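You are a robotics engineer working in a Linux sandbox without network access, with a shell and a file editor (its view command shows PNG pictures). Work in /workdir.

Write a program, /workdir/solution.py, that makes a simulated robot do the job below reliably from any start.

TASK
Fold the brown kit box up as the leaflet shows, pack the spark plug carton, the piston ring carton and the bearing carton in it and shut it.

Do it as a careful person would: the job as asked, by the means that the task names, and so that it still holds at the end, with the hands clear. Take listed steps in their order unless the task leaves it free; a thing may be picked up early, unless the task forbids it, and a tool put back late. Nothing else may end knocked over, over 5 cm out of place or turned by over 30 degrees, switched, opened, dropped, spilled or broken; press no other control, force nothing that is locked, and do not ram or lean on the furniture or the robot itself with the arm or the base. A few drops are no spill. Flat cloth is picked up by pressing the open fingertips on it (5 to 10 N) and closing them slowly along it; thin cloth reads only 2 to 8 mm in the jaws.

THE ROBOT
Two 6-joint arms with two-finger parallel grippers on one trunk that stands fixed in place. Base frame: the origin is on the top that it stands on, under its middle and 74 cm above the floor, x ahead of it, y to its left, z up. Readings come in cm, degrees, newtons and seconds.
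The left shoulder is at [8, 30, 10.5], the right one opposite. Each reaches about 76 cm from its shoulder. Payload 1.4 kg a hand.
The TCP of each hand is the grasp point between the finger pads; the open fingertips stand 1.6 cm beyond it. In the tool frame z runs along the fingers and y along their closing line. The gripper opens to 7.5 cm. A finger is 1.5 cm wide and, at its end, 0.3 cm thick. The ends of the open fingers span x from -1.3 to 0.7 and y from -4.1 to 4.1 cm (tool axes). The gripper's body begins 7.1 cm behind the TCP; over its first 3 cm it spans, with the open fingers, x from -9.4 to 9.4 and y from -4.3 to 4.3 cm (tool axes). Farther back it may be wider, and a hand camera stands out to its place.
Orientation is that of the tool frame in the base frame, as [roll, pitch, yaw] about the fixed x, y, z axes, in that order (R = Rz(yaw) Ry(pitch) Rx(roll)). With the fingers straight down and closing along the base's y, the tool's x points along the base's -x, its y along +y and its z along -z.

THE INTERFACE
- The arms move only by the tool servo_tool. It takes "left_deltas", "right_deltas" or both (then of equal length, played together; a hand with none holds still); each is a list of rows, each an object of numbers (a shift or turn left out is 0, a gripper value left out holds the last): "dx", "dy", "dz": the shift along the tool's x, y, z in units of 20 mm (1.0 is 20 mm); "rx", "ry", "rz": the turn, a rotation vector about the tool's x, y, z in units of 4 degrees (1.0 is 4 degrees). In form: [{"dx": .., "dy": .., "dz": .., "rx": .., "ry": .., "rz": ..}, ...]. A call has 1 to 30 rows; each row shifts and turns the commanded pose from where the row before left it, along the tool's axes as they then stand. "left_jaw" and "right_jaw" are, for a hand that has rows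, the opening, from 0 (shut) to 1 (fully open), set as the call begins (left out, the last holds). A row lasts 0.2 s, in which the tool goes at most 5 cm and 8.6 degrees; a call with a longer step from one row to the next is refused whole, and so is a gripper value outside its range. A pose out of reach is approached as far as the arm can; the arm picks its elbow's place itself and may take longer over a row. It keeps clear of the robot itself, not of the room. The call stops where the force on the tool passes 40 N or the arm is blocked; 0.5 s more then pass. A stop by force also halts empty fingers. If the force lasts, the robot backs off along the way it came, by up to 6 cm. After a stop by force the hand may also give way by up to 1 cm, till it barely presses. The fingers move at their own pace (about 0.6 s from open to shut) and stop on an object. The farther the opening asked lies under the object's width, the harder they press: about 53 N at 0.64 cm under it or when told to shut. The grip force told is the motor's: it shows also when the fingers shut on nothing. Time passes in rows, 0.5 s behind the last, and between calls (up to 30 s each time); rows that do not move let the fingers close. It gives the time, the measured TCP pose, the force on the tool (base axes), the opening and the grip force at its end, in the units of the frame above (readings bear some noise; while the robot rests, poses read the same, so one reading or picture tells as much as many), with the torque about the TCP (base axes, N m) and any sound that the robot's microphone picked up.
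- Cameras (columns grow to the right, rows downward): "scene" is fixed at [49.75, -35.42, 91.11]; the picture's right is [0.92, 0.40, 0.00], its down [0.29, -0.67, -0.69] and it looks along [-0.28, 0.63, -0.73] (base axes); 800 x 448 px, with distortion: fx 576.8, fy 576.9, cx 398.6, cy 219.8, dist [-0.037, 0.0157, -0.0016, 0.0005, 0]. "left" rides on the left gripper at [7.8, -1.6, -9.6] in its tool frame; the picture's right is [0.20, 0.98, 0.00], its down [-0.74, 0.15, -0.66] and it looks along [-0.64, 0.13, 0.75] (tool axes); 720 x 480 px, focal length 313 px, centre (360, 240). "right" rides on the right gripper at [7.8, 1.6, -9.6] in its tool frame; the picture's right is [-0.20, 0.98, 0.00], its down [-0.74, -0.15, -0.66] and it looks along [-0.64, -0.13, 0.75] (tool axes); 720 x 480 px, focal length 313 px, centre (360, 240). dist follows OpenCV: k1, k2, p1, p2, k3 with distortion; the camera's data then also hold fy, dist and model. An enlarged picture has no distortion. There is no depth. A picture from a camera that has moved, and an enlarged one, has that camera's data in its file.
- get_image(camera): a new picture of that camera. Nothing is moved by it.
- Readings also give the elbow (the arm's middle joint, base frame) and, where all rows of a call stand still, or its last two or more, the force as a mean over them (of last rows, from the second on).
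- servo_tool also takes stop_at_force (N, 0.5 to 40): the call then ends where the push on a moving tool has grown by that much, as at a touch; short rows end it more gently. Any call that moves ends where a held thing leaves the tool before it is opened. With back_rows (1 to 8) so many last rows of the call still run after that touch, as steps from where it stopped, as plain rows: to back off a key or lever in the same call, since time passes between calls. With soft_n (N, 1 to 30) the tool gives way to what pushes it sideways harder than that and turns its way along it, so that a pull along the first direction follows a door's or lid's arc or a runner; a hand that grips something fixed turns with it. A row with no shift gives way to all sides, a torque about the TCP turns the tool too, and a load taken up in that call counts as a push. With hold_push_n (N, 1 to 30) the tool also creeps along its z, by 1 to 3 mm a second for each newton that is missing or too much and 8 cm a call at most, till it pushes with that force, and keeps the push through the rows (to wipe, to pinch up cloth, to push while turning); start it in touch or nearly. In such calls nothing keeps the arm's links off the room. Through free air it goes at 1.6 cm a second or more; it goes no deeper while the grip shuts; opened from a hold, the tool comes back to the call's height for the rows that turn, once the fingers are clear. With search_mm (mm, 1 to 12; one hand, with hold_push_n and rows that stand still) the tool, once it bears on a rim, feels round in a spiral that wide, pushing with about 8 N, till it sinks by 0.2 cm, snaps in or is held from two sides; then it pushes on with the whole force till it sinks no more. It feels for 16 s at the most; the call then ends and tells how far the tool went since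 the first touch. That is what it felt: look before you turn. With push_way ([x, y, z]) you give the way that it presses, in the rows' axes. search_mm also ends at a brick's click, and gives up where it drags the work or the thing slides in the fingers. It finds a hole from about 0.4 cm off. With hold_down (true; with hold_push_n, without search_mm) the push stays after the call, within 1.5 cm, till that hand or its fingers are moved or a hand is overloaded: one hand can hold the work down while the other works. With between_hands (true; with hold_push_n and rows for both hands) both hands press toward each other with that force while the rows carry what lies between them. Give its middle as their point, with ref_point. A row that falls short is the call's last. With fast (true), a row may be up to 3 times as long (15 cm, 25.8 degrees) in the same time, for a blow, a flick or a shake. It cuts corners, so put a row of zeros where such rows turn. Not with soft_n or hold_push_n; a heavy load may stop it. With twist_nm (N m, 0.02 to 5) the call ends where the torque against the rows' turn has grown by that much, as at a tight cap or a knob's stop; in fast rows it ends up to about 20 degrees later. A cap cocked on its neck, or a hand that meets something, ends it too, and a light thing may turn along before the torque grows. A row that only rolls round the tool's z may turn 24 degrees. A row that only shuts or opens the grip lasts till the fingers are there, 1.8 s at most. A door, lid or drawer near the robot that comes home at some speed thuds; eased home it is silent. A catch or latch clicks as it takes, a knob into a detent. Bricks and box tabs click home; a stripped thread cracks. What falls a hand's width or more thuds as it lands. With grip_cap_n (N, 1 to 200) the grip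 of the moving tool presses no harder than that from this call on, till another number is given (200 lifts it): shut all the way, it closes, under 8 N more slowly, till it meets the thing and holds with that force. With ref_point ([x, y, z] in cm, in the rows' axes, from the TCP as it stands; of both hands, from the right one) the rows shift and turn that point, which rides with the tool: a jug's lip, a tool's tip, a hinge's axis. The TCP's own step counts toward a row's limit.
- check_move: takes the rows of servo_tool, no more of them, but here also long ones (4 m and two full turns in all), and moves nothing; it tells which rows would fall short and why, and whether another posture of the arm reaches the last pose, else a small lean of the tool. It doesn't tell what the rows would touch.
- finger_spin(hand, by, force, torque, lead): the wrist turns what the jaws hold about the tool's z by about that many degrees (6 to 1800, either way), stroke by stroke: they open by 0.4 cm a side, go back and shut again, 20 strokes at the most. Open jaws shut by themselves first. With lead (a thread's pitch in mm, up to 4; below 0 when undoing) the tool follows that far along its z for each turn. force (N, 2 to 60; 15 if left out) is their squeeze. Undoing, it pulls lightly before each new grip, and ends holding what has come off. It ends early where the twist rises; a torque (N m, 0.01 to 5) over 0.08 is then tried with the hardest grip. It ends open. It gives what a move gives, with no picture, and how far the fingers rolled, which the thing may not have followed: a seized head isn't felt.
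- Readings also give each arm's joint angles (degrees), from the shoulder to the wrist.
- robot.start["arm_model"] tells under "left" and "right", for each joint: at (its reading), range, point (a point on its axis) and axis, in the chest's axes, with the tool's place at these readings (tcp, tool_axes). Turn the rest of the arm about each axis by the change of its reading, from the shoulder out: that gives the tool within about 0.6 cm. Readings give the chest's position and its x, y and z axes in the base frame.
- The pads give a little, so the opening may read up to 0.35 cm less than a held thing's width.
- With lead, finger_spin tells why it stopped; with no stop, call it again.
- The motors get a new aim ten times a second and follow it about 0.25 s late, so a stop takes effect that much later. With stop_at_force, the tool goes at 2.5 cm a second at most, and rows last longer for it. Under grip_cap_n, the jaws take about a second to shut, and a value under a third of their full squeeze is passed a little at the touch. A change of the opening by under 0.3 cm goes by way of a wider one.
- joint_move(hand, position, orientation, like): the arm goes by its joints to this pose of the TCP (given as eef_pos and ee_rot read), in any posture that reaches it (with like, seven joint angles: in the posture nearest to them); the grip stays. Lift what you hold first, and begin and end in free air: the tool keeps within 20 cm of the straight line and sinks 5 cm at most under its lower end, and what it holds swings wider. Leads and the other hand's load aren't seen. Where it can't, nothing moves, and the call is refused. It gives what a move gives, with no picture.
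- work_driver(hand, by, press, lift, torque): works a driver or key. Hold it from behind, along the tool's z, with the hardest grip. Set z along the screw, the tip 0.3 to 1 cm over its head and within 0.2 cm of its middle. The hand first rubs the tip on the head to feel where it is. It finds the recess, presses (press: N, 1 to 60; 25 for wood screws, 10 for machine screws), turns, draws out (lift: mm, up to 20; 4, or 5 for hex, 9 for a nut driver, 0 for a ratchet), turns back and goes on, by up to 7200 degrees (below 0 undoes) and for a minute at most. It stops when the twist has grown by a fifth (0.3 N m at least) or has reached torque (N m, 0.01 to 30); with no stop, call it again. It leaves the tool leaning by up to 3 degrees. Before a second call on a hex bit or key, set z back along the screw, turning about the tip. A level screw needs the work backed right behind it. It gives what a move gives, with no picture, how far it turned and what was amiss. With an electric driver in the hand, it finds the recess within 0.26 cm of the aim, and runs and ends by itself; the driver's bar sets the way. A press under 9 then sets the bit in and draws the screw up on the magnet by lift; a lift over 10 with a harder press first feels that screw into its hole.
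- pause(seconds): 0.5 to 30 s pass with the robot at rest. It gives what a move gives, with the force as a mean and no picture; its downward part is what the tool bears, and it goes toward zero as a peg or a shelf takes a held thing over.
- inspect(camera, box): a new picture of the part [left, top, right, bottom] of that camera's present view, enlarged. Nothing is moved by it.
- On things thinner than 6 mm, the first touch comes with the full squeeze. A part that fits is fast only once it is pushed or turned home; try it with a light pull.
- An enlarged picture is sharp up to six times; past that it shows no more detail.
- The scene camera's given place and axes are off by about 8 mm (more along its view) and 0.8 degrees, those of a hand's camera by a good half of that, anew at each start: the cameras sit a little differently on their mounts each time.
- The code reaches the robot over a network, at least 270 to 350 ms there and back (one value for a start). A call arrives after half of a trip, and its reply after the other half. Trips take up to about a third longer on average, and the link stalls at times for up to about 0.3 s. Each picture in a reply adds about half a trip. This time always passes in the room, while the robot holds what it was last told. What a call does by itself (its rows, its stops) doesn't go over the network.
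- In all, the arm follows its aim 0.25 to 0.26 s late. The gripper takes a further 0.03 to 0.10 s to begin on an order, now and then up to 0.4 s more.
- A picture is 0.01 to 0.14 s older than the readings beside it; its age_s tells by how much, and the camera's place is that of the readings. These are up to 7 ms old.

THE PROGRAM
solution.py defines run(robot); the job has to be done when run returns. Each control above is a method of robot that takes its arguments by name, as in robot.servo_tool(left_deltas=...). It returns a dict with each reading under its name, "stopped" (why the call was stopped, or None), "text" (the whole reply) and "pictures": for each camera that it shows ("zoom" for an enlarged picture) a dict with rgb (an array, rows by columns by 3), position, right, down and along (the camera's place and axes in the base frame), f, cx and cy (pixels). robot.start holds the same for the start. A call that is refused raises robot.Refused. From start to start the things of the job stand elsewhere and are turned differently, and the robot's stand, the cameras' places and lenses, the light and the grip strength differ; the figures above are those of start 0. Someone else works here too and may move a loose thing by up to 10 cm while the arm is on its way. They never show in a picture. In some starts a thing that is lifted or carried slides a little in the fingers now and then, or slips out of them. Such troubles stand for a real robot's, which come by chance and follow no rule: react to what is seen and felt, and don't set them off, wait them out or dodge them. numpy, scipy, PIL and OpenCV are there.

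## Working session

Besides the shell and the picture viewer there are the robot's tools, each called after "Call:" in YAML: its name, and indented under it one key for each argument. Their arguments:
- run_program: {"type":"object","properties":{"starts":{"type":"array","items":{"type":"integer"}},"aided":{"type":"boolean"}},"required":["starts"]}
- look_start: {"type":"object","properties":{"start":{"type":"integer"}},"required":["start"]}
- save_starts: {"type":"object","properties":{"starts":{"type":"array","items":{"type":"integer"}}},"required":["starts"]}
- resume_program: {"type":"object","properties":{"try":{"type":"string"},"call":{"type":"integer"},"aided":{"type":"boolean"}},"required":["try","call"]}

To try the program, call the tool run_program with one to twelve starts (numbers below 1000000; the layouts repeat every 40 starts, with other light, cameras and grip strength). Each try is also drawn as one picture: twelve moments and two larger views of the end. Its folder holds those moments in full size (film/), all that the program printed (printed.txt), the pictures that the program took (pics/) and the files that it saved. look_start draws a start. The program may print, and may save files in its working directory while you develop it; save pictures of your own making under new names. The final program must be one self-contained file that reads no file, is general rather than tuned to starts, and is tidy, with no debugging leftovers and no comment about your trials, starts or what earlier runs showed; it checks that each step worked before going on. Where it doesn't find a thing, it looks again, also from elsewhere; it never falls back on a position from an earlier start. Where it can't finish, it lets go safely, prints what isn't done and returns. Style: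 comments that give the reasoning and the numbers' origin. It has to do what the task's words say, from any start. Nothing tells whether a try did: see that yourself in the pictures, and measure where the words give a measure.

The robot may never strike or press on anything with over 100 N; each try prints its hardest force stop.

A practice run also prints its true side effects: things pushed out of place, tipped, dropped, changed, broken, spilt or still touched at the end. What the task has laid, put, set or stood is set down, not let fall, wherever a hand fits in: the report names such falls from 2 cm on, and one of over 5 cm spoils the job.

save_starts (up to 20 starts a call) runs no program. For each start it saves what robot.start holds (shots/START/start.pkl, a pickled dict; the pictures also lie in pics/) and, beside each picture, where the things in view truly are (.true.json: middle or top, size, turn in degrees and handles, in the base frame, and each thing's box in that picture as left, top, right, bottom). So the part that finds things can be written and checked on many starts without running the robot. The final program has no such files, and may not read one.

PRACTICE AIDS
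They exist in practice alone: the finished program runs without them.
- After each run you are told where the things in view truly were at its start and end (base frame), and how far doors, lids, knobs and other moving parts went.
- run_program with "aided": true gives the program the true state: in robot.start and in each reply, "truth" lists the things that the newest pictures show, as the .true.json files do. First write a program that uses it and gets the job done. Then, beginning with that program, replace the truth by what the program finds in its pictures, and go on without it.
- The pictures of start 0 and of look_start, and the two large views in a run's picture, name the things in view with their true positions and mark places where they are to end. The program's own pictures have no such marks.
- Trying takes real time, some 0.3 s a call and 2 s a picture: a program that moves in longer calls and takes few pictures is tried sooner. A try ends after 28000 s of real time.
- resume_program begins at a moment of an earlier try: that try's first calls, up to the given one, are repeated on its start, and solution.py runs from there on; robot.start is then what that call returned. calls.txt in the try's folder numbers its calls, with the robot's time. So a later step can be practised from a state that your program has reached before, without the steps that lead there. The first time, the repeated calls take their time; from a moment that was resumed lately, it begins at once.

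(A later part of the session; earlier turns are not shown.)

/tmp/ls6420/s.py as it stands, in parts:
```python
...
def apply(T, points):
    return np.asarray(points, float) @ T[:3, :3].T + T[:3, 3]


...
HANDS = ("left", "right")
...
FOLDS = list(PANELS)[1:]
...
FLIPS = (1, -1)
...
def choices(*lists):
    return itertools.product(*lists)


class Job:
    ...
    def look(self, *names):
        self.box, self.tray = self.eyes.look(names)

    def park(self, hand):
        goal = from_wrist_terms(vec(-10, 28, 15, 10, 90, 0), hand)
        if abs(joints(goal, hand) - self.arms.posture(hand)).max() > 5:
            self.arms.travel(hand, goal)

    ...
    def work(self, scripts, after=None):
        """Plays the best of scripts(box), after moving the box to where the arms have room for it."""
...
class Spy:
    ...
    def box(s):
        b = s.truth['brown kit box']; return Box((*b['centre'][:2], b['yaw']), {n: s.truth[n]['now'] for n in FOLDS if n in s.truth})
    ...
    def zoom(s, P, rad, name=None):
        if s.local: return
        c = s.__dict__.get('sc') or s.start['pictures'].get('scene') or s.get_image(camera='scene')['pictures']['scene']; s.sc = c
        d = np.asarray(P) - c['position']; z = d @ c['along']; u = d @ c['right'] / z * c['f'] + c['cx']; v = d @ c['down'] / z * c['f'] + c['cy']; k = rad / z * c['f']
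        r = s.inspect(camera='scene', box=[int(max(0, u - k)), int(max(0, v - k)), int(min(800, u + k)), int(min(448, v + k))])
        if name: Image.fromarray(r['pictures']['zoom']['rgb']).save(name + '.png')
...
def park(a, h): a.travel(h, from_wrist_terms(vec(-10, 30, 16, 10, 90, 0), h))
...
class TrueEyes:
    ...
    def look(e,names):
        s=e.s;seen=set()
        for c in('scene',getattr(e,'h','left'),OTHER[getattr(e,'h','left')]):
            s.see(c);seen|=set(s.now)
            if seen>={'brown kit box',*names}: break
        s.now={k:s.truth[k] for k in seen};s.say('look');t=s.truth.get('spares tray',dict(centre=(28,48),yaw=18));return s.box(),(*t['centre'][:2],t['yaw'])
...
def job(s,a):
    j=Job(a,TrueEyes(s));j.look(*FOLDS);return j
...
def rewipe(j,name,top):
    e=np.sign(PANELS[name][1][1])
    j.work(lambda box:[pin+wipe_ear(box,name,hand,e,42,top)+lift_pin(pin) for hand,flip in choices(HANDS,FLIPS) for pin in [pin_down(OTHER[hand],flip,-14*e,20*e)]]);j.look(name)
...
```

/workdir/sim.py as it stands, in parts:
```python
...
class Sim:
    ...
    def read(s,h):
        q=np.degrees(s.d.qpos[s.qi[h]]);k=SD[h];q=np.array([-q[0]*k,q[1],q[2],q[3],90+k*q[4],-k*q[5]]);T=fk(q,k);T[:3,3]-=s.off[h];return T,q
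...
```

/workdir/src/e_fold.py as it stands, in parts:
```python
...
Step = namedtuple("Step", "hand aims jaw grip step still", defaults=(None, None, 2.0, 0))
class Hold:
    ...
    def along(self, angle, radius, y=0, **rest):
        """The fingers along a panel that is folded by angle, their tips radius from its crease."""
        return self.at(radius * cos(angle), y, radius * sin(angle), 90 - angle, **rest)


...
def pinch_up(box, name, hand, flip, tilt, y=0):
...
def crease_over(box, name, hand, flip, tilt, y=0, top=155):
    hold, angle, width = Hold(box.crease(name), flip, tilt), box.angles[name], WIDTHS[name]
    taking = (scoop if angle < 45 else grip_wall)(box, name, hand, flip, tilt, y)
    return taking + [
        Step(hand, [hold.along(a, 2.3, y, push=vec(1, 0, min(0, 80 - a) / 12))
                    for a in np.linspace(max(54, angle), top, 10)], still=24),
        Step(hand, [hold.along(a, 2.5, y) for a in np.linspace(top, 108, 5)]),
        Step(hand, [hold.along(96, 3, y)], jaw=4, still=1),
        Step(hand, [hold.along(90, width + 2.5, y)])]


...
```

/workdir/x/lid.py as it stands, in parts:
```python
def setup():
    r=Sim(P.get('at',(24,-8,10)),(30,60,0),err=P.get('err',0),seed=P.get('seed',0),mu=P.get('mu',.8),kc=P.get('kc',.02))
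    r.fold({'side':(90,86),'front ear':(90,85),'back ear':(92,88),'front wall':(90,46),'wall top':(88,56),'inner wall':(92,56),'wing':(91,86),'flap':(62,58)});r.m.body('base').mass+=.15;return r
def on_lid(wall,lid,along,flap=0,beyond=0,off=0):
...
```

```bash
cd /workdir && cat sim.py ls.py lb.py; cat fl pr; cat st.py; cat pnp.py
```

```text
"""local replica: python3 sim.py START [solution.py]"""
import mujoco,numpy as np,json,glob,sys,os,runpy,cv2,pickle,collections
from scipy.spatial.transform import Rotation as Rot
from kin import ik,fk
import plan
S=lambda *a:' '.join('%.6f'%(v/100) for v in np.ravel(a))
SD={'left':1,'right':-1}
def model(box,tray,mu=.8,mf=1.,kc=.02):
    meshes=[];H={}
    def prism(name,P,o):
        P=np.array(P,float)-o
        if len(P)==2: return f'<geom name="{name}" class="card" type="box" pos="{S(*P.mean(0),0)}" size="{S(*abs(P[1]-P[0])/2,.15)}"/>'
        meshes.append(f'<mesh name="{name}" vertex="{S([[*p,z] for p in P for z in(-.15,.15)])}"/>');return f'<geom name="{name}" class="card" type="mesh" mesh="{name}"/>'
    def panel(name,o,po,axis,P,length,kids=''):
        H[name]=length
        return f'<body name="{name}" pos="{S(o[0]-po[0],o[1]-po[1],0)}"><joint name="{name}" axis="{axis}" stiffness="{kc*length}" damping="{.0004*length}" armature="{3e-6*length}" frictionloss="{.048*kc*length}" solimpfriction=".999 .9999 .001" solreffriction=".004 1" range="-90 178"/>{prism(name,P,o)}{kids}</body>'
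    b=''.join(prism(f'base{i}',P,(0,0)) for i,P in enumerate(([(-9.15,-6.03),(9.15,6.9)],[(-9.15,-6.9),(9.15,-6.48)])));wings=''
    for n,s in(('left',-1),('right',1)):
        o=(9.15*s,0)
        ears=''.join(panel(f'{n} {m} ear',(9.15*s,6.57*t),o,f'{t} 0 0',np.array([(10,6.57),(9.4,7.3),(9.4,12.55),(13.25,12.55),(14.3,10.55),(14.3,6.57)])*(s,t),4.9) for m,t in(('front',-1),('back',1)))
        b+=panel(n+' side',o,(0,0),f'0 {-s} 0',[(9.15*s,-6.57),(14.46*s,6.57)],13.1,ears)
        wings+=panel(n+' lid wing',(8.68*s,18),(0,12.22),f'0 {-s} 0',np.array([(8.7,12.9),(10.3,13.7),(11.7,15.2),(13.2,17.8),(13.2,22.55),(8.7,24.3)])*(s,1),11.4)
    b+=panel('front wall',(0,-6.9),(0,0),'-1 0 0',[(-9.25,-6.9),(9.25,-12.21)],18.4,panel('wall top',(0,-12.21),(0,-6.9),'-1 0 0',[(-8.85,-12.21),(8.85,-12.88)],17.7,panel('inner wall',(0,-12.88),(0,-12.21),'-1 0 0',[(-8.82,-12.88),(8.82,-12.88),(8.55,-17.95),(-8.55,-17.95)],17.6,''.join(prism(f'tab{k}',[(3.3*k,-17.95),(6.75*k,-18.25)],(0,-12.88)) for k in(1,-1)))))
    b+=panel('back wall',(0,6.9),(0,0),'1 0 0',[(-9.15,6.9),(9.15,12.22)],18.3,panel('lid',(0,12.22),(0,6.9),'1 0 0',[(-8.68,12.22),(8.68,25.02)],17.6,wings+panel('lid flap',(0,25.02),(0,12.22),'1 0 0',[(-8.2,25.02),(8.2,25.02),(7.05,29.5),(-7.05,29.5)],16.4)))
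    w=f'<body name="base" pos="{S(box[0],box[1],.15)}" euler="0 0 {box[2]}"><freejoint name="base"/>{b}</body>'
    rim=''.join(f'<geom type="box" pos="{S(x,y,.5)}" size="{S(a,c,.5)}" mass=".02" rgba=".2 .2 .2 1"/>' for x,y,a,c in((6.35,0,.15,12.5),(-6.35,0,.15,12.5),(0,12.35,6.5,.15),(0,-12.35,6.5,.15)))
    w+=f'<body name="spares tray" pos="{S(tray[0],tray[1],0)}" euler="0 0 {tray[2]}"><freejoint/><geom type="box" pos="0 0 .002" size=".065 .125 .002" mass=".1" rgba=".2 .2 .2 1"/>{rim}</body>'
    a=np.radians(tray[2])
    for n,y,sz,c in(('spark plug',8.2,(8.6,2.2,2.2),'1 1 0'),('piston ring',.4,(5.6,5.6,1.7),'0 0 1'),('bearing',-8,(4.4,3.4,2),'0 1 0')):
        w+=f'<body name="{n} carton" pos="{S(tray[0]-y*np.sin(a),tray[1]+y*np.cos(a),.4+sz[2]/2)}" euler="0 0 {tray[2]}"><freejoint/><geom type="box" size="{S(np.array(sz)/2)}" mass=".06" rgba="{c} 1"/></body>'
    eq=act=''
    for k in(1,-1): meshes.append(f'<mesh name="f{k}" vertex="{S([(x,k*y,1.6-z) for x,t,z in((.6,.3,0),(-.6,.3,0),(.7,1.7,5.6),(-5.6,1,5.6),(-2,2,5.6),(.7,2.2,8.7),(-6.5,2.2,8.7)) for y in(0,t)])}"/>')
    for h,s in SD.items():
        def link(i,pos,ax,m,com,fr,kids):
            sp=''.join(f'<geom class="arm" size="{S(p[3])}" pos="{S(p[:3]*(1,s,1)+((4.4,0,16.6) if i==6 else 0))}"/>' for p in plan.P[plan.L==i] if not(i==6 and p[2]>-6))
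            return f'<body name="{h}{i}" pos="{S(pos)}" gravcomp="1"><joint name="{h}{i}" axis="{ax}" armature="{.032 if i<4 else .002}" frictionloss="{fr}" damping="{5 if i<4 else 1.5}" solimpfriction=".99 .999 .001"/><inertial pos="{S(com)}" mass="{m}" diaginertia=".001 .001 .001"/>{sp}{kids}</body>'
        f=''.join(f'<body name="{h} finger{k}" pos=".044 0 .166" gravcomp="1"><joint name="{h}f{k}" type="slide" axis="0 {k} 0" range="0 .0375" armature="1" damping="30" solreflimit=".005 1"/><geom class="arm" type="mesh" mesh="f{k}" mass=".07" priority="2" friction="{mf} .003" condim="4" rgba=".3 .3 .35 1"/></body>' for k in(1,-1))
        e=np.radians(13.76)
        w+=link(1,(6,30*s,10.5),'0 0 1',.3,(0,0,0),.45,link(2,(2,0,0),'0 1 0',1.4,(0,0,13),.7,link(3,(0,0,26.4),'0 1 0',1,(-5,0,12),.8,link(4,(-25.23*np.sin(e),0,25.23*np.cos(e)),'0 1 0',.45,(-4,0,6),.1,link(5,(0,0,7.4),'-1 0 0',.4,(0,0,1),.06,link(6,(0,0,0),'0 0 1',.6,(0,0,7),.05,f))))))
        eq+=f'<joint joint1="{h}f1" joint2="{h}f-1" solref=".004 1" solimp=".99 .999 .001"/>'
        act+=''.join(f'<position joint="{h}{i}" kp="{80 if i<4 else 10}"/>' for i in range(1,7))+f'<position joint="{h}f1" kp="30000" kv="300" forcerange="-80 80"/>'
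    eq+=''.join(f'<joint name="{n}" joint1="{n}" polycoef="1.5708 0 0 0 0" active="false" solref=".005 1" solimp=".99 .999 .001"/>' for n in('front wall','wall top','inner wall'))
    xml=f'''<mujoco><option timestep=".002" cone="elliptic" impratio="10" integrator="implicitfast" noslip_iterations="2"><flag multiccd="enable"/></option><default><geom friction=".4" solref=".005 1" solimp=".98 .999 .001" contype="1" conaffinity="3"/><default class="card"><geom density="200" friction="{mu}" rgba=".8 .6 .35 1"/></default><default class="arm"><geom contype="2" conaffinity="0" rgba=".7 .7 .8 1"/></default></default>
<asset>{''.join(meshes)}</asset><worldbody><geom type="plane" size="1 1 1" priority="1" rgba=".5 .55 .5 1"/><geom class="arm" type="cylinder" size=".022 .3" pos="0 0 .31"/>{w}</worldbody><equality>{eq}</equality><actuator>{act}</actuator></mujoco>'''
    return mujoco.MjModel.from_xml_string(xml),H
def layout(n):
    T={}
    for f in glob.glob(f'/workdir/shots/{n%40}/pics/*.true.json'):
        for t in json.load(open(f))['things']: T[t['name']]=t
    g=lambda k:(*T[k]['centre'][:2],T[k]['yaw']) if k in T else (25,45,0)
    return g('brown kit box'),g('spares tray')
class Sim:
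    class Refused(Exception):pass
    def __init__(s,box,tray,err=0,seed=0,**k):
        s.m,s.len=model(box,tray,**k);s.H=list(s.len);s.kc=k.get('kc',.02);s.peak=np.zeros(len(s.H));m=s.m;s.ji=[m.joint(n).id for n in s.H];s.d=d=mujoco.MjData(m);s.hi=np.array([m.joint(n).qposadr[0] for n in s.H]);s.rng=np.random.default_rng(seed)
        s.qi={h:[m.joint(f'{h}{i}').qposadr[0] for i in range(1,7)] for h in SD};s.ci={'left':0,'right':7};s.cmd={};s.jaw={h:1 for h in SD}
        s.off={h:s.rng.normal(0,1,3)*err*(1,1,.6) if 0 else s.rng.normal(0,1,3)*err*np.array([1,1,.6]) for h in SD}
        for h in SD:
            s.cmd[h]=fk(np.array([.5,25.3,76.8,78.6,89.6,.6]),SD[h]);d.qpos[s.qi[h]]=d.ctrl[s.ci[h]:s.ci[h]+6]=s.toq(s.cmd[h],h)
            d.joint(h+'f1').qpos=d.joint(h+'f-1').qpos=d.ctrl[s.ci[h]+6]=.0375
        s.frames=[];s.touch=collections.Counter();s.snd='';s.worst=9;s.wait(.1);s.start=s.rep()
    def toq(s,T,h):
        T=T.copy();T[:3,3]+=s.off[h];q=np.radians(ik(T,SD[h])[0]);k=SD[h];return np.array([-q[0]*k,q[1],q[2],q[3],k*(q[4]-np.pi/2),-k*q[5]])
    def read(s,h):
        q=np.degrees(s.d.qpos[s.qi[h]]);k=SD[h];q=np.array([-q[0]*k,q[1],q[2],q[3],90+k*q[4],-k*q[5]]);T=fk(q,k);T[:3,3]-=s.off[h];return T,q
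    def wait(s,t,goal={}):
        m,d=s.m,s.d;n=max(1,round(t/.02));c0=d.ctrl.copy()
        for i in range(n):
            for h in SD:
                c=s.ci[h]
                if h in goal: d.ctrl[c:c+6]=c0[c:c+6]+(goal[h]-c0[c:c+6])*(i+1)/n
                x=d.joint(h+'f1').qpos[0];lim=m.actuator_forcerange[c+6,1]/30000+.0012
                d.ctrl[c+6]=np.clip(d.ctrl[c+6]+np.clip((s.jaw[h]*.0375 if s.jaw[h] else -.003)-d.ctrl[c+6],-.0012,.0012),x-lim,x+lim)
            mujoco.mj_step(m,d,10)
            a=np.degrees(d.qpos[s.hi]);r=np.degrees(m.qpos_spring[s.hi])
            s.peak=np.maximum(s.peak,abs(a));el=19+.32*np.maximum(s.peak,28);Ty=s.kc*.575*np.array([s.len[n] for n in s.H])*(1+.25*np.clip((70-s.peak)/40,0,1))
            r=r+np.maximum(a-el-r,0)*.01;r=np.where(a>-12,np.clip(r,a-el*1.15,np.maximum(a+16,0)),np.minimum(r,a+28))
            m.qpos_spring[s.hi]=np.radians(r);m.jnt_stiffness[s.ji]=Ty/np.radians(el)
            if not s.__dict__.get('clicked'):
                g=lambda n:np.degrees(d.joint(n).qpos[0]);f,t,w=g('front wall'),g('wall top'),g('inner wall')
                if f>83 and f+t+w>267 and t>78: s.clicked=1;s.snd='\nsound: click'
            if i%5==4:
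                for j,c in enumerate(d.contact):
                    f=np.zeros(6);mujoco.mj_contactForce(m,d,j,f);a,b=sorted(m.body(m.geom_bodyid[g]).name for g in c.geom)
                    if (a[-1].isdigit() and 'finger' not in a or b[-1].isdigit() and 'finger' not in b) and f[0]>.05: s.touch[a,b]=max(s.touch[a,b],round(float(f[0]),1))
    def contacts(s):
        m,d=s.m,s.d;o=collections.Counter()
        for j,c in enumerate(d.contact):
            f=np.zeros(6);mujoco.mj_contactForce(m,d,j,f);o['/'.join(sorted(m.body(m.geom_bodyid[g]).name for g in c.geom))]+=f[0]
        return {k:round(float(v),1) for k,v in o.items() if v>.3 and 'world' not in k and 'tray' not in k}
    def rep(s,text=''):
        m,d=s.m,s.d;r=dict(stopped=None,clock=d.time,pictures={},truth=[])
        if s.touch: text+='\nARM TOUCH '+str(dict(s.touch));s.touch.clear()
        r['text']='clock'+text+s.snd;s.snd=''
        for h in SD:
            T,q=s.read(h);jp,jr=np.zeros((2,3,m.nv));mujoco.mj_jac(m,d,jp,jr,T[:3,3]/100,m.body(h+'6').id);dof=[m.joint(f'{h}{i}').dofadr[0] for i in range(1,7)];c=s.ci[h]
            F=-np.linalg.solve(np.r_[jp,jr][:,dof].T,d.actuator_force[c:c+6])
            r.update({h+'_eef_pos':T[:3,3].round(2).tolist(),h+'_ee_rot':Rot.from_matrix(T[:3,:3]).as_euler('xyz',degrees=True).round(1).tolist(),h+'_contact_force':F[:3].round(1).tolist(),h+'_ft_torque':F[3:].round(2).tolist(),h+'_opening':round(float(d.joint(h+'f1').qpos[0])*200,2),h+'_grasp_force':round(abs(float(d.actuator_force[c+6]))/2,1),h+'_joint angles':np.insert(q,2,0).tolist()})
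        for n in['base','spares tray','spark plug carton','piston ring carton','bearing carton']:
            R=d.body(n).xmat.reshape(3,3);r['truth'].append(dict(name=n.replace('base','brown kit box'),centre=(d.body(n).xpos*100).round(1).tolist(),yaw=round(float(np.degrees(np.arctan2(R[1,0],R[0,0])))),tilt=round(float(np.degrees(np.arccos(min(1,R[2,2])))))))
        r['truth']+=[dict(name='brown kit box '+n,now=round(float(np.degrees(d.qpos[i])),1)) for n,i in zip(s.H,s.hi)]
        return r
    def servo_tool(s,**k):
        hs=[h for h in SD if h+'_deltas' in k];s.wait(.15);text='';worst=(.5,'')
        for h in hs:
            s.jaw[h]=k.get(h+'_jaw',s.jaw[h])
            if 'grip_cap_n' in k: s.m.actuator_forcerange[s.ci[h]+6]=np.array([-2,2])*min(42,k['grip_cap_n'])
        assert len(k[hs[0]+'_deltas'])<=30
        for i in range(len(k[hs[0]+'_deltas'])):
            for h in hs:
                r=k[h+'_deltas'][i];D=np.eye(4);D[:3,3]=[2*r.get(a,0) for a in('dx','dy','dz')];v=[4*r.get(a,0) for a in('rx','ry','rz')];D[:3,:3]=Rot.from_rotvec(v,degrees=True).as_matrix()
                if np.linalg.norm(v)>8.6 or np.linalg.norm(D[:3,3])>5: raise s.Refused('row too long')
                s.cmd[h]=s.cmd[h]@D;mg,q=plan.margins([s.cmd[h]],SD[h]);ap=plan.apart([s.cmd['left']],[s.cmd['right']])[0]
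                worst=min(worst,(min(mg.min(),ap),f'\nTIGHT {h} row {i} q{q[0].round()} joint,reach,own {mg[0].round(1)} apart {ap:.1f}'))
                if mg[0,:2].min()<0: text='\n'+h+' hand out of reach'
            if text:
                for h in hs: s.cmd[h]=s.read(h)[0]
                break
            s.wait(.2,{h:s.toq(s.cmd[h],h) for h in hs})
        s.wait(.25);r=s.rep(text+worst[1]);s.wait(.15);return r
    def pause(s,seconds): s.wait(min(seconds,2));return s.rep()
    def get_image(s,camera): s.wait(.2);return dict(s.rep(),pictures={camera:None})
    def check_move(s,**k): return dict(text='every row is in reach')
    def snap(s,label='',az=-30,el=20,dist=55,at=(0,0,5),fov=38):
        """view in the box frame: az 0 looks from +x"""
        m,d=s.m,s.d;R=d.body('base').xmat.reshape(3,3);yaw=np.arctan2(R[1,0],R[0,0]);a,e=np.radians(az)+yaw,np.radians(el);w,h=320,240
        u=-np.array([np.cos(a)*np.cos(e),np.sin(a)*np.cos(e),np.sin(e)]);p=d.body('base').xpos+Rot.from_euler('z',yaw).apply(at)/100-u*dist/100
        rt=np.cross(u,[0,0,1]);rt/=np.linalg.norm(rt);dn=np.cross(u,rt);f=w/2/np.tan(np.radians(fov/2));xx,yy=np.meshgrid(np.arange(w)-w/2,np.arange(h)-h/2)
        V=(u+xx[...,None]*rt/f+yy[...,None]*dn/f).reshape(-1,3);g=np.zeros(w*h,'i4');D=np.zeros(w*h);N=np.zeros(w*h*3)
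        for i in range(m.ngeom): n=m.body(m.geom_bodyid[i]).name;m.geom_group[i]=3 if n[-1] in'12345' and 'finger' not in n or m.geom_type[i]==5 else 0
        mujoco.mj_multiRay(m,d,p,V.ravel(),np.array([1,1,1,0,0,0],'u1'),1,-1,g,D,N,w*h,10)
        im=(m.geom_rgba[g,2::-1]*(.55+.45*N.reshape(-1,3)@(-u*.4+rt*.45+[0,0,.7]))[:,None]*255).clip(0,255).reshape(h,w,3).astype('u1');g=g.reshape(h,w)
        im[1:][g[1:]!=g[:-1]]=0;im[:,1:][g[:,1:]!=g[:,:-1]]=0;im=np.ascontiguousarray(im);cv2.putText(im,label,(3,14),0,.45,(0,255,255),1);s.frames.append(im)
    def film(s):
        F=s.frames
        if F: F=F+[F[0]*0]*(-len(F)%4);cv2.imwrite('/workdir/v/a.png',np.vstack([np.hstack(F[i:i+4]) for i in range(0,len(F),4)]))
    def fold(s,rest,lock=False):
        for n,a in rest.items():
            for k,i in zip(s.H,s.hi):
                if k.endswith(n): s.d.qpos[i],s.m.qpos_spring[i]=np.radians(np.broadcast_to(a,2));s.peak[s.H.index(k)]=(abs(np.ravel(a)[-1])+19)/.68
        s.d.eq_active[-3:]=lock;s.wait(.5);s.start=s.rep()
"""ls.py exp.py [k=v ...]: run an experiment on the replica; exp.py may define setup(**k)->Sim"""
import sys,os,runpy,subprocess
sys.path.insert(0,'/workdir');import sim
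d=f'/tmp/ls{os.getpid()}';os.makedirs(d);subprocess.run(['/workdir/mk',sys.argv[1],d+'/s.py']);os.chdir(d)
P={k:eval(v) for k,v in (a.split('=',1) for a in sys.argv[2:])}
g=runpy.run_path('s.py',dict(P=P,Sim=sim.Sim,layout=sim.layout));r=g['setup']()
try: g['run'](r)
finally: r.film();print(open('out.txt').read())
"""lb.py exp.py k=[values] ...: sweep on the replica, prints lines starting with RES (and TROUBLE)"""
import sys,os,runpy,subprocess,itertools,multiprocessing as mp
os.environ['OMP_NUM_THREADS']=os.environ['OPENBLAS_NUM_THREADS']='1'
sys.path.insert(0,'/workdir');import sim
S=f'/tmp/lb{os.getpid()}.py';subprocess.run(['/workdir/mk',sys.argv[1],S])
G={k:(lambda v:list(v) if isinstance(v,(list,range)) else [v])(eval(v)) for k,v in (a.split('=',1) for a in sys.argv[2:])}
seeds=G.pop('seed',[0])
def one(P):
    d=f'/tmp/ls{os.getpid()}';os.makedirs(d,exist_ok=True);os.chdir(d)
    g=runpy.run_path(S,dict(P=P,Sim=sim.Sim,layout=sim.layout));r=g['setup']();r.snap=lambda *a,**k:0;g['run'](r)
    t=open('out.txt').read()
    return ' '.join(l.replace('RES ','') for l in t.split('\n') if l.startswith(('RES','TROUBLE')))+('*' if 'ARM TOUCH' in t else '')
C=[dict(zip(G,v)) for v in itertools.product(*G.values())]
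with mp.Pool(2) as p: R=p.map(one,[dict(c,seed=s) for c in C for s in seeds],1)
for i,c in enumerate(C): print(' '.join(f'{k}={v}' for k,v in c.items() if len(G[k])>1),':',' | '.join(R[i*len(seeds):(i+1)*len(seeds)]))
#!/bin/bash
sed "s/right finger-1/B/g; s/right finger1/A/g; s/[lr]be=[0-9]* //g; s/inner wall/iw/g; s/front wall/fw/g; s/wall top/wt/g; s/left front ear/lfe/g; s/right front ear/rfe/g; s/'//g; s/  step . c\[[^]]*\]//" | cut -c1-260
#!/bin/bash
cat $(ls -d /workdir/runs/* | tail -${1:-1} | head -1)/out.txt
import subprocess,sys,time
exec(subprocess.run('cat src/[a-e]_*.py',shell=True,capture_output=True,text=True).stdout)
xs=np.arange(16,33,2);ys=np.arange(-12,41,4);yaws=np.arange(-180,180,15)
def free(b,F):
    c=b.corners();w=np.einsum('fij,nj->fni',F[:,:3,:3],c)+F[:,None,:3,3];ok=(w[...,0].max(1)<44)&(w[...,1].min(1)>-23)&(w[...,1].max(1)<62)&(w[...,0].min(1)>-8)
    up=c[:,2]>.6
    if up.any():
        for p,r in(((0,0),7),((6,30),8),((6,-30),8)): ok&=np.linalg.norm(w[:,up,:2]-p,axis=2).min(1)>r
    return ok
def show(name,b,scripts):
    t=time.time();Pl=np.array(list(itertools.product(ys,yaws,xs)));F=np.array([planar(x,y,w) for y,w,x in Pl]);ok=free(b,F)&free(b.folded({'left side':76,'right side':76}),F);r=np.full(len(F),-9.)
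    r[ok]=np.max([script_room(s,F[ok]) for s in scripts],0).clip(-8,9);r=r.reshape(len(ys),len(yaws),-1).max(2)
    print(name,'%.1fs'%(time.time()-t),'\n    -180  -90   0     90')
    for y,l in zip(ys,r):
        if l.max()>1: print('%3d'%y,''.join(' ' if v==-9 else '.' if v<1 else str(int(v)) for v in l))
pr=itertools.product
def why(script,place):
    held={};o=[]
    for n,(h,aims,*_) in enumerate(script):
        if not aims: continue
        q=postures(aims,[planar(*place)],h)[0];c=ball_centres(q,h);i,j=OWN_PAIRS;own=np.linalg.norm(c[:,i]-c[:,j],axis=2)-BALL_RADIUS[i]-BALL_RADIUS[j]
        jm=np.minimum(q-JOINT_MIN,JOINT_MAX-q)/4;a,k=np.unravel_index(jm.argmin(),jm.shape);o.append((jm.min(),f's{n}.{a} q{k+1}={q[a,k]:.0f}'))
        a,k=np.unravel_index(own.argmin(),own.shape);o.append((own.min(),f's{n}.{a} own{BALLS[i[k],:4].astype(int)}{BALLS[j[k],:4].astype(int)}'))
        by=FAR_LIMIT+3.5+.6*c[...,2]-c[...,0]-BALL_RADIUS;a,k=np.unravel_index(by.argmin(),by.shape);o.append((by.min(),f's{n}.{a} far{c[a,k].round()}'))
        o.append(((q[:,2].min()-14)**2/510,f's{n} stretch'))
        if OTHER[h] in held: o.append((arms_gap({h:q,OTHER[h]:held[OTHER[h]]}).min(),f's{n} gap'))
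        held[h]=q[-1]
    print(place,'; '.join('%.1f %s'%v for v in sorted(o)[:4]))
if __name__=='__main__':
    b=Box((0,0,0))
    for n in('left side','right side'):
        show(n,b,[pinch_up(b,n,h,f,t/2,y)+scoop_over(b.folded({n:15}),n,h,f,t,y) for h,f,t,y in pr(HANDS,(1,-1),(0,-20,20),(-3,3))])
    b=b.folded({'left side':76,'right side':76})
    for e,n,h in((-1,'front','right'),(1,'back','left')):
        show(n,b,[pin_down(OTHER[h],f,-13*e,20*e)+wipe_ear(b,f'left {n} ear',h,e,30)+wipe_ear(b,f'right {n} ear',h,e,30) for f in(1,-1)])
import pickle,sys
from lib0 import *
from builtins import print
from scipy.optimize import least_squares
from scipy.ndimage import map_coordinates,gaussian_filter1d
half=[(0,-17.95),(3.2,-17.95),(3.45,-18.25),(6.6,-18.25),(6.85,-17.95),(8.55,-17.95),(8.85,-12.3),(9.25,-12.2),(9.25,-6.6),(9.4,-6.6),(9.4,-12.55),(13.25,-12.55),(14.3,-10.55),(14.3,-6.6),(14.46,-6.6),(14.46,6.6),(14.3,6.6),(14.3,10.55),(13.25,12.55),(9.4,12.55),(9.4,6.6),(9.15,6.6),(9.15,12.25),(8.8,12.25),(8.8,12.9),(10.3,13.7),(11.7,15.2),(13.2,17.8),(13.2,22.55),(8.8,24.3),(8.8,25.05),(8.2,25.1),(7.05,29.5),(0,29.5)]
OUT=np.array(half+[(-x,y) for x,y in half[-2:0:-1]])
SL=[np.array([(3.22,-6.48),(3.22,-6.05),(6.85,-6.05),(6.85,-6.48)]),np.array([(-6.85,-6.48),(-6.85,-6.05),(-3.22,-6.05),(-3.22,-6.48)])]
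P=[];N=[];ID=[]
for poly in [OUT]+SL:
    for a,b in zip(poly,np.roll(poly,-1,0)):
        l=np.linalg.norm(b-a)
        if l<1: continue
        t=(b-a)/l
        for s in np.arange(.3,l-.2,.3): P.append([*(a+t*s),.3]);N.append([t[1],-t[0],0]);ID.append((abs(a[0]+b[0])/2,(a[1]+b[1])/2))
P=np.array(P);N=np.array(N);ID=np.array(ID).round(2)
def truebox(tr):
    L={'brown kit box':(0,0),'inner wall':(0,-15.49),'front wall':(0,-9.57),'back wall':(0,9.57),'lid':(0,18.63),'lid flap':(0,27.24),'wall top':(0,-12.55),'left lid wing':(-10.67,18.95),'right lid wing':(10.67,18.95)}
    a=np.array([L[k] for k in L if k in tr]);w=np.array([tr[k]['centre'][:2] for k in L if k in tr])
    za=(a-a.mean(0))@[1,1j];zw=(w-w.mean(0))@[1,1j];th=np.angle((zw*za.conj()).sum());R=rot(Z,np.degrees(th))
    return pose(R,[*(w.mean(0)-R[:2,:2]@a.mean(0)),0])
def camT(p):
    u,_,v=np.linalg.svd(np.c_[p['right'],p['down'],p['along']]);return pose(u@v,p['position'])
def fit(p,B):
    im=cv2.GaussianBlur(p['rgb'].astype('f4'),(0,0),.7);c=(im[...,0]-im[...,2]);ratio=c/(im.sum(2)+20);lum=im.mean(2)
    C0=np.linalg.inv(B)@camT(p)
    def proj(x,Q):
        C=C0@pose(Rot.from_rotvec(np.radians(x[3:])).as_matrix(),x[:3]);q=(Q-C[:3,3])@C[:3,:3]
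        return q[:,:2]/np.maximum(q[:,2:],.5)*p['f']+[p['cx']-.5,p['cy']-.5]
    x=np.zeros(6)
    for w in (40,30,20,12,8,5,4,3):
        u=proj(x,P);t=proj(x,P+.01*np.cross(Z,N))-u;n=np.c_[t[:,1],-t[:,0]];n/=np.linalg.norm(n,axis=1)[:,None]+1e-9;n*=np.sign(((proj(x,P+.01*N)-u)*n).sum(1))[:,None]
        s=np.arange(-w-3,w+3.1,.25);S=u[:,None]+n[:,None]*s[:,None]
        g=lambda I:map_coordinates(I,[S[...,1],S[...,0]],order=1,mode='nearest')
        d=-gaussian_filter1d(g(im[...,0]),2,axis=1,order=1);r=g(ratio);l=g(lum)
        d=d[:,12:-12]*(r[:,:-24]>.08)*((r[:,:-24]-r[:,24:]>.04)|(w<6))
        k=(d*np.exp(-(s[12:-12]/w)**2)).argmax(1);i=np.arange(len(k))
        ok=(d[i,k]>2)&(u>4).all(1)&(u<[716,476]).all(1)
        m=S[i,k+12][ok];nn=n[ok]
        f=lambda x:np.r_[((proj(x,P[ok])-m)*nn).sum(1),x/[1,1,1,4,4,4]*w/4]
        x=least_squares(f,x,loss='cauchy',f_scale=w/6).x
    e=f(x)[:-6]
    return B@C0@pose(Rot.from_rotvec(np.radians(x[3:])).as_matrix(),x[:3]),(abs(e)<1).sum(),np.median(abs(e)),proj(x,P)
if __name__=='__main__':
  from kin import ik
  import glob
  for run in sys.argv[1:]:
    L=pickle.load(open(glob.glob(f'runs/{run}*/log.pkl')[0],'rb'))
    for e in L:
        for h,p in e['pics'].items():
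            if h not in H or e['n']==0: continue
            B=truebox(e['truth']);C,n,err,u=fit(p,B);r=e['read']
            T=pose(Rot.from_euler('xyz',r[h+'_ee_rot'],degrees=True).as_matrix(),r[h+'_eef_pos'])
            Tt=C@np.linalg.inv(camT(p))@T;sd=1 if h=='left' else -1
            print(run,e['n'],h[0],n,round(err,2),'dp',Tt[:3,3]-T[:3,3],'true-read q',(ik(Tt,sd)[0]-ik(T,sd)[0]).round(1),'read-cmd',(ik(T,sd)[0]-ik(e['cmd'][h],sd)[0]).round(1),r[h+'_contact_force'])
```

View /workdir/start0/pics/000_scene.png

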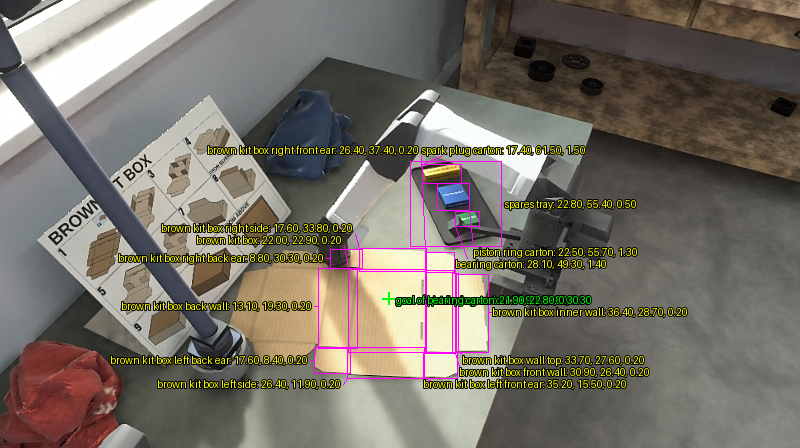

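```bash
cd /workdir && sed -i "s/'flap':(62,58)});/'flap':(62,58)},lock=True);/; s/(30,60,0),err=P.get('err',0),seed=P.get('seed',0),mu=P.get('mu',.8),kc=P.get('kc',.02))\$/(30,90,0),err=P.get('err',0),seed=P.get('seed',0),mu=P.get('mu',.8),kc=P.get('kc',.02))/" x/lid.py && time python3 ls.py x/lid.py | sed 's/[lr][fb]e=[0-9]* //g; s/fw=90 wt=90 iw=90//' | cut -c1-330
```

```text
1 look | [24.0,-8.0,0.1] 10  rs=90 rlw=88 wt=90 llw=88 iw=90 fw=90 ls=90 lf=60 
goal [ 22.  -1. -30.] [3.71] here -1.1
2   step l c[9.2,-0.6,8.2] r[8.8,-0.8,8.2] F[0.1,-2.5,2.7] o3.5 | [24.0,-8.0,0.1] 10  ls=90 llw=88 rs=90 rlw=88 iw=90 wt=90 fw=90 lf=60 {'front wall/left front ear': 2.0, 'left front ear/wall top': 4.8, 'front wall/right front ear': 1.7, 'right front ear/wall top': 4.7}
3   step l c[9.0,-0.6,2.7] r[8.9,-0.2,2.7] F[3.4,-4.4,2.2] o3.5 | [24.0,-8.0,0.1] 10  ls=90 llw=88 rs=90 rlw=88 iw=90 wt=90 fw=90 lf=60 {'front wall/left front ear': 2.0, 'left front ear/wall top': 4.8, 'front wall/right front ear': 1.7, 'right front ear/wall top': 4.7}
4   step l c[9.4,-0.8,2.7] r[9.1,-0.6,3.0] F[0.6,0.6,1.3] o0.26 | [23.6,-8.0,0.3] 11 1 ls=90 llw=88 rs=91 rlw=88 iw=90 wt=90 fw=90 lf=60 {'base/right front ear': 5.3, 'base/right back ear': 11.2, 'front wall/left front ear': 2.0, 'left front ear/wall top': 4.6, 'left finger1/right side': 35.9, 'left finger-1/right side': 34.2}
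5   step l c[9.8,-0.6,2.7] r[9.1,-0.5,2.5] F[0.2,-0.2,-1.0] o0.01 | [21.4,-0.6,0.4] -30 1 ls=90 llw=88 rs=91 rlw=88 iw=90 wt=90 fw=90 lf=60 {'front wall/left front ear': 2.2, 'left front ear/wall top': 4.5, 'left finger1/right side': 47.5, 'left finger-1/right side': 23.7}
6   step l c[9.7,-0.7,2.7] r[9.1,-0.6,2.6] F[0.5,-0.2,-0.9] o3.0 | [21.5,-0.6,0.1] -30  ls=90 llw=88 rs=91 rlw=88 iw=90 wt=90 fw=90 lf=60 {'front wall/left front ear': 2.3, 'left front ear/wall top': 4.5}
7   step l c[9.8,-0.7,8.2] r[10.2,-0.9,8.2] F[-8.8,2.0,-3.9] o3.0 | [21.5,-0.6,0.1] -30  ls=90 llw=88 rs=90 rlw=88 iw=90 wt=90 fw=90 lf=60 {'front wall/left front ear': 2.3, 'left front ear/wall top': 4.5}
8 look | [21.5,-0.6,0.1] -30  rs=90 rlw=88 wt=90 llw=88 iw=90 fw=90 ls=90 lf=60 
10   step r c[-0.6,-6.6,8.9] r[-0.7,-6.6,9.0] F[2.8,4.7,2.3] o3.5 | [21.5,-0.6,0.1] -30  ls=90 llw=88 rs=90 rlw=88 iw=90 wt=90 fw=90 lf=60 {'front wall/left front ear': 2.3, 'left front ear/wall top': 4.5}
11   step r c[-0.6,-6.6,3.2] r[-0.8,-6.9,3.1] F[1.1,1.0,2.9] o3.5 | [21.5,-0.6,0.1] -30  ls=90 llw=88 rs=90 rlw=88 iw=90 wt=90 fw=90 lf=60 {'front wall/left front ear': 2.3, 'left front ear/wall top': 4.5}
12   step r c[-0.6,-6.7,3.2] r[-0.7,-6.6,3.0] F[0.8,0.8,2.1] o0.93 | [21.6,-0.5,0.1] -30  ls=90 llw=88 rs=90 rlw=88 iw=90 wt=90 fw=90 lf=60 {'front wall/left front ear': 1.8, 'left front ear/wall top': 4.3, 'front wall/right finger-1': 42.2, 'inner wall/right finger1': 41.8}
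13   step r c[1.4,-7.8,0.1] r[-0.7,-6.6,3.0] F[0.8,0.8,17.0] o0.93 | [21.6,-0.5,0.1] -30  ls=90 llw=88 rs=90 rlw=88 iw=90 wt=90 fw=90 lf=60 {'front wall/left front ear': 1.7, 'left front ear/wall top': 4.6, 'front wall/right finger-1': 41.8, 'inner wall/right finger1': 42.2}
14   step l c[0.4,28.6,6.5] r[0.1,28.4,6.2] F[-0.6,2.2,2.5] o3.5 | [21.6,-0.6,0.2] -30  ls=90 llw=88 rs=90 rlw=88 iw=90 wt=90 fw=90 lf=60 {'front wall/left front ear': 1.0, 'left front ear/wall top': 6.7, 'front wall/right finger-1': 41.7, 'inner wall/right finger1': 42.6}
15   step l c[0.3,26.1,2.5] r[0.0,25.9,2.5] F[2.1,5.7,1.1] o3.5 | [21.7,-0.6,0.2] -30  ls=90 llw=88 rs=90 rlw=88 iw=90 wt=90 fw=90 lf=60 {'front wall/left front ear': 0.5, 'left front ear/wall top': 8.1, 'front wall/right finger-1': 41.6, 'inner wall/right finger1': 42.4}
16   step l c[0.4,26.2,2.5] r[0.3,26.1,2.5] F[1.3,1.5,1.1] o0.25 | [21.6,-0.6,0.1] -30  ls=90 llw=88 rs=90 rlw=88 iw=90 wt=90 fw=90 lf=63 {'left front ear/wall top': 9.2, 'front wall/right finger-1': 47.0, 'inner wall/right finger1': 37.9, 'left finger1/lid flap': 46.3, 'left finger-1/lid flap': 27.4}
17   step l c[0.6,8.8,19.9] r[0.3,8.8,18.8] F[-0.3,1.9,-5.1] o-0.01 | [21.8,-0.4,0.2] -30 1 ls=90 llw=88 rs=90 rlw=88 iw=90 wt=90 fw=90 lf=36 lid=12 bw=73 {'front wall/right finger-1': 39.6, 'inner wall/right finger1': 42.6, 'left finger1/lid flap': 11.1, 'left finger-1/lid flap': 7.7}
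18   step l c[0.7,20.2,14.0] r[0.2,20.0,13.4] F[4.4,-3.5,1.7] o0.23 | [21.9,-0.1,0.3] -29 2 ls=90 llw=88 rs=90 rlw=88 iw=90 wt=90 fw=90 lf=51 lid=5 bw=39 {'left front ear/wall top': 0.5, 'front wall/right finger-1': 41.0, 'inner wall/right finger1': 43.1, 'left finger-1/lid': 6.4, 'left finger1/lid flap': 41.1, 'left finger-1/li
19   step l c[0.3,20.3,14.0] r[0.1,20.2,13.7] F[2.4,-1.6,0.6] o3.5 | [21.9,-0.2,0.2] -30 1 ls=90 llw=88 rs=90 rlw=88 iw=90 wt=90 fw=90 lf=52 lid=3 bw=34 {'left front ear/wall top': 1.0, 'front wall/right finger-1': 42.9, 'inner wall/right finger1': 46.9, 'left finger1/lid flap': 0.4}
20   step l c[0.3,19.8,18.1] r[0.6,19.8,18.2] F[-4.0,2.7,-4.3] o3.5 | [21.9,-0.2,0.2] -30 1 ls=90 llw=88 rs=90 rlw=88 iw=90 wt=90 fw=90 lf=52 bw=24 {'left front ear/wall top': 1.5, 'front wall/right finger-1': 41.8, 'inner wall/right finger1': 44.8}
21   step r c[1.2,-8.1,0.1] r[0.4,-7.6,0.5] F[0.6,1.8,3.9] o3.0 | [21.9,-0.4,0.1] -30  ls=90 llw=88 rs=90 rlw=88 iw=90 wt=90 fw=90 lf=52 bw=24 {'base/right finger1': 4.4, 'left front ear/wall top': 1.6}
22   step r c[-1.0,-6.8,8.9] r[-1.0,-6.6,8.9] F[-0.5,-0.8,-3.0] o3.0 | [21.9,-0.5,0.1] -29  ls=90 llw=88 rs=90 rlw=88 iw=90 wt=90 fw=90 lf=52 bw=23 {'left front ear/wall top': 1.6}
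23 look | [21.9,-0.5,0.1] -29  rs=90 rlw=88 wt=90 bw=23 llw=88 iw=90 fw=90 ls=90 lf=52 
goal [ 26.  -4. -10.] [4.38] here -0.8
25   step l c[9.2,-0.6,8.2] r[9.4,-0.8,8.0] F[0.5,-0.2,0.5] o3.5 | [21.9,-0.5,0.1] -29  ls=90 llw=88 rs=90 rlw=88 iw=90 wt=90 fw=90 lf=52 bw=23 {'left front ear/wall top': 1.6}
26   step l c[9.0,-0.6,2.7] r[8.7,-0.3,2.7] F[6.4,-1.2,2.0] o3.5 | [21.9,-0.5,0.1] -29  ls=90 llw=88 rs=90 rlw=88 iw=90 wt=90 fw=90 lf=52 bw=23 {'left front ear/wall top': 1.6}
27   step l c[9.5,-0.7,2.7] r[9.0,-0.5,3.2] F[1.4,0.4,2.6] o0.26 | [21.5,-0.3,0.4] -28 1 ls=90 llw=88 rs=91 rlw=88 iw=90 wt=90 fw=90 lf=52 bw=24 {'base/right front ear': 0.7, 'base/right back ear': 1.6, 'left front ear/wall top': 1.0, 'left finger1/right side': 53.9, 'left finger-1/right side': 51.9}
28   step l c[9.5,-1.1,2.7] r[9.1,-0.4,2.3] F[-0.1,0.6,0.9] o-0.01 | [25.6,-3.6,0.3] -9 1 ls=90 llw=88 rs=90 rlw=88 iw=90 wt=90 fw=90 lf=52 bw=24 {'base/right front ear': 6.0, 'base/right back ear': 12.8, 'left front ear/wall top': 1.9, 'left finger1/right side': 34.5, 'left finger-1/right side': 33.5}
29   step l c[9.3,-0.9,2.7] r[9.5,-0.7,2.4] F[-0.0,0.3,0.4] o3.0 | [25.7,-3.8,0.1] -9  ls=90 llw=88 rs=91 rlw=88 iw=90 wt=90 fw=90 lf=52 bw=23 {'left front ear/wall top': 1.8}
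30   step l c[9.5,-0.9,8.2] r[9.8,-1.2,8.2] F[-9.4,5.9,-4.8] o3.0 | [25.7,-3.8,0.1] -9  ls=90 llw=88 rs=91 rlw=88 iw=90 wt=90 fw=90 lf=52 bw=23 {'left front ear/wall top': 1.8}
31 look | [25.7,-3.8,0.1] -9  rs=91 rlw=88 wt=90 bw=23 llw=88 iw=90 fw=90 ls=90 lf=52 
33   step r c[0.0,-9.6,5.2] r[-0.5,-9.8,5.1] F[0.5,-4.4,3.3] o-0.02 | [25.7,-3.8,0.1] -9  ls=90 llw=88 rs=91 rlw=88 iw=90 wt=90 fw=90 lf=52 bw=23 {'left front ear/wall top': 1.8}
34   step r c[-0.0,-7.4,2.1] r[-0.4,-7.6,2.0] F[1.6,-4.8,4.9] o-0.02 | [25.7,-3.8,0.1] -9  ls=90 llw=88 rs=91 rlw=88 iw=90 wt=90 fw=90 lf=52 bw=23 {'left front ear/wall top': 1.8}
35   step l c[0.6,27.7,6.0] r[0.3,27.6,5.9] F[1.9,1.1,2.1] o-0.02 | [25.7,-3.8,0.1] -9  ls=90 llw=88 rs=91 rlw=88 iw=90 wt=90 fw=90 lf=52 bw=23 {'left front ear/wall top': 1.8}
36   step l c[0.1,9.0,12.3] r[0.2,9.3,12.2] F[-4.2,4.5,-2.0] o-0.02 | [25.8,-4.0,0.5] -11 3 ls=90 llw=88 rs=91 rlw=88 iw=90 wt=90 fw=90 lf=52 lid=13 bw=71 {'left front ear/wall top': 1.8, 'front wall/right finger1': 0.6, 'left finger-1/lid': 1.7}
37   step l c[0.0,8.5,9.5] r[0.2,9.0,9.1] F[0.6,4.6,4.3] o7.49 | [25.8,-4.1,0.2] -10  ls=90 llw=88 rs=91 rlw=88 iw=90 wt=90 fw=90 lf=52 lid=15 bw=87 {'left front ear/wall top': 1.8, 'front wall/right finger1': 3.4, 'left finger-1/lid': 2.2}
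38   step l c[-0.3,5.2,5.6] r[0.1,4.8,6.7] F[0.4,4.6,7.2] o7.5 | [25.8,-4.1,0.1] -10  ls=90 llw=88 rs=91 rlw=89 iw=90 wt=90 fw=90 lf=52 lid=54 bw=90 {'left front ear/wall top': 0.6, 'back wall/left back ear': 1.6, 'back wall/right back ear': 1.6, 'front wall/right finger1': 2.0, 'left finger-1/lid': 4.1}
39   step r c[-0.1,-5.7,13.4] r[-0.3,-5.9,13.4] F[-2.1,-3.8,-1.7] o-0.02 | [25.8,-4.3,0.1] -10  ls=90 llw=88 rs=91 rlw=89 iw=90 wt=90 fw=90 lf=52 lid=54 bw=90 {'left front ear/wall top': 0.7, 'back wall/left back ear': 0.6, 'back wall/right back ear': 0.6, 'left finger-1/lid': 3.3}
40   step r c[-0.1,-4.6,9.0] r[-0.1,-5.0,9.0] F[0.4,-10.3,7.5] o-0.02 | [26.0,-3.7,0.1] -9  ls=90 llw=89 rs=91 rlw=89 iw=90 wt=90 fw=90 lf=91 lid=73 bw=83 {'left back ear/left lid wing': 11.3, 'right lid wing/right side': 0.5, 'right back ear/right lid wing': 5.2, 'left finger-1/lid': 4.5, 'lid flap/right finger1': 8.3}
41   step r c[-0.1,-5.4,7.3] r[0.0,-5.3,8.4] F[-0.8,-5.5,9.5] o-0.02 | [26.0,-3.3,0.1] -9  ls=90 llw=89 rs=91 rlw=89 iw=90 wt=90 fw=90 lf=88 lid=75 bw=84 {'back wall/left back ear': 0.3, 'left back ear/left lid wing': 10.0, 'right lid wing/right side': 0.5, 'right back ear/right lid wing': 4.4, 'back wall/left finger1': 2.5, 'li
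42   step l c[-1.8,5.8,2.3] r[0.2,4.9,6.2] F[-6.8,16.6,15.7] o7.48 | [26.1,-3.2,0.1] -9  ls=90 llw=89 rs=91 rlw=89 iw=90 wt=90 fw=90 lf=88 lid=76 bw=85 {'lid flap/wall top': 12.5, 'left finger-1/lid': 20.7, 'lid flap/right finger1': 9.9}
43   step r c[-0.3,-10.2,9.2] r[-0.0,-10.0,9.2] F[-0.3,5.0,-4.5] o-0.02 | [26.1,-3.3,0.1] -9  ls=90 llw=89 rs=91 rlw=89 iw=90 wt=90 fw=90 lf=49 lid=84 bw=90 {'back wall/left back ear': 1.1, 'back wall/right back ear': 1.1, 'lid flap/wall top': 1.5, 'left finger-1/lid': 6.6}
44   step l c[-4.0,9.6,0.0] r[0.3,4.2,5.2] F[-3.7,7.4,17.6] o7.5 | [26.1,-3.3,0.1] -9  ls=90 llw=89 rs=91 rlw=89 iw=90 wt=90 fw=90 lf=26 lid=86 bw=90 {'back wall/left back ear': 1.6, 'back wall/right back ear': 1.6, 'lid flap/wall top': 6.9, 'left finger-1/lid': 19.3}
45   step l c[0.3,7.1,9.7] r[0.3,7.4,9.8] F[0.2,2.1,-2.0] o7.5 | [25.5,-6.6,0.1] -9  ls=90 llw=89 rs=91 rlw=89 iw=90 wt=90 fw=90 lf=36 lid=60 bw=74 {'left finger-1/lid': 0.9}
47 look | [25.4,-6.7,0.1] -9  rs=91 rlw=89 wt=90 lid=59 bw=74 llw=89 iw=90 fw=90 ls=90 lf=36 
RES 74 59 36 89
clock 87.3599999999778

real	0m42.984s
user	0m42.158s
sys	0m0.873s
```

```bash
cd /workdir && python3 - <<'E'
s=open('src/e_fold.py').read()
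s=s.replace("""    taking = (scoop if angle < 45 else grip_wall)(box, name, hand, flip, tilt, y)
    return taking + [""","""    taking, rest = (scoop if angle < 45 else grip_wall)(box, name, hand, flip, tilt, y), 0.68 * top - 17
    return taking + [""")
s=s.replace("""np.linspace(top, 108, 5)]),
        Step(hand, [hold.along(96, 3, y)], jaw=4, still=1),
        Step(hand, [hold.along(90, width + 2.5, y)])]""","""np.linspace(top, rest + 20, 5)]),
        Step(hand, [hold.along(rest + 8, 3, y)], jaw=4, still=1),
        Step(hand, [hold.along(rest + 2, width + 2.5, y)])]""")
open('src/e_fold.py','w').write(s)
E
cat > x/r12.py <<'E'
def fold_panel(j,name,top):
    ways=[(hand, flip, tilt, y) for tilt, y, hand, flip in choices((0, -20, 20), (0,), HANDS, FLIPS)]
    for k in range(2):
        if j.box.angles[name]<12: j.work(lambda box: [pinch_up(box, name, h, f, t / 2, y) for h, f, t, y in ways], {name: 85});j.look(name)
    j.work(lambda box: [crease_over(box, name, *way,top) for way in ways], {name: 85});j.look(name)
def exp(s,a):
    j=job(s,a)
    for n in('left lid wing','right lid wing'): fold_panel(j,n,158)
    fold_panel(j,'lid flap',112)
    for n in('left','right'): rewipe(j,n+' back ear',146)
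    for h in HANDS: j.park(h)
    j.look(*FOLDS);s.zoom(apply(j.box.frame,(0,10,3)),24)
E
./mk x/r12.py
```

```text
(no output)
```

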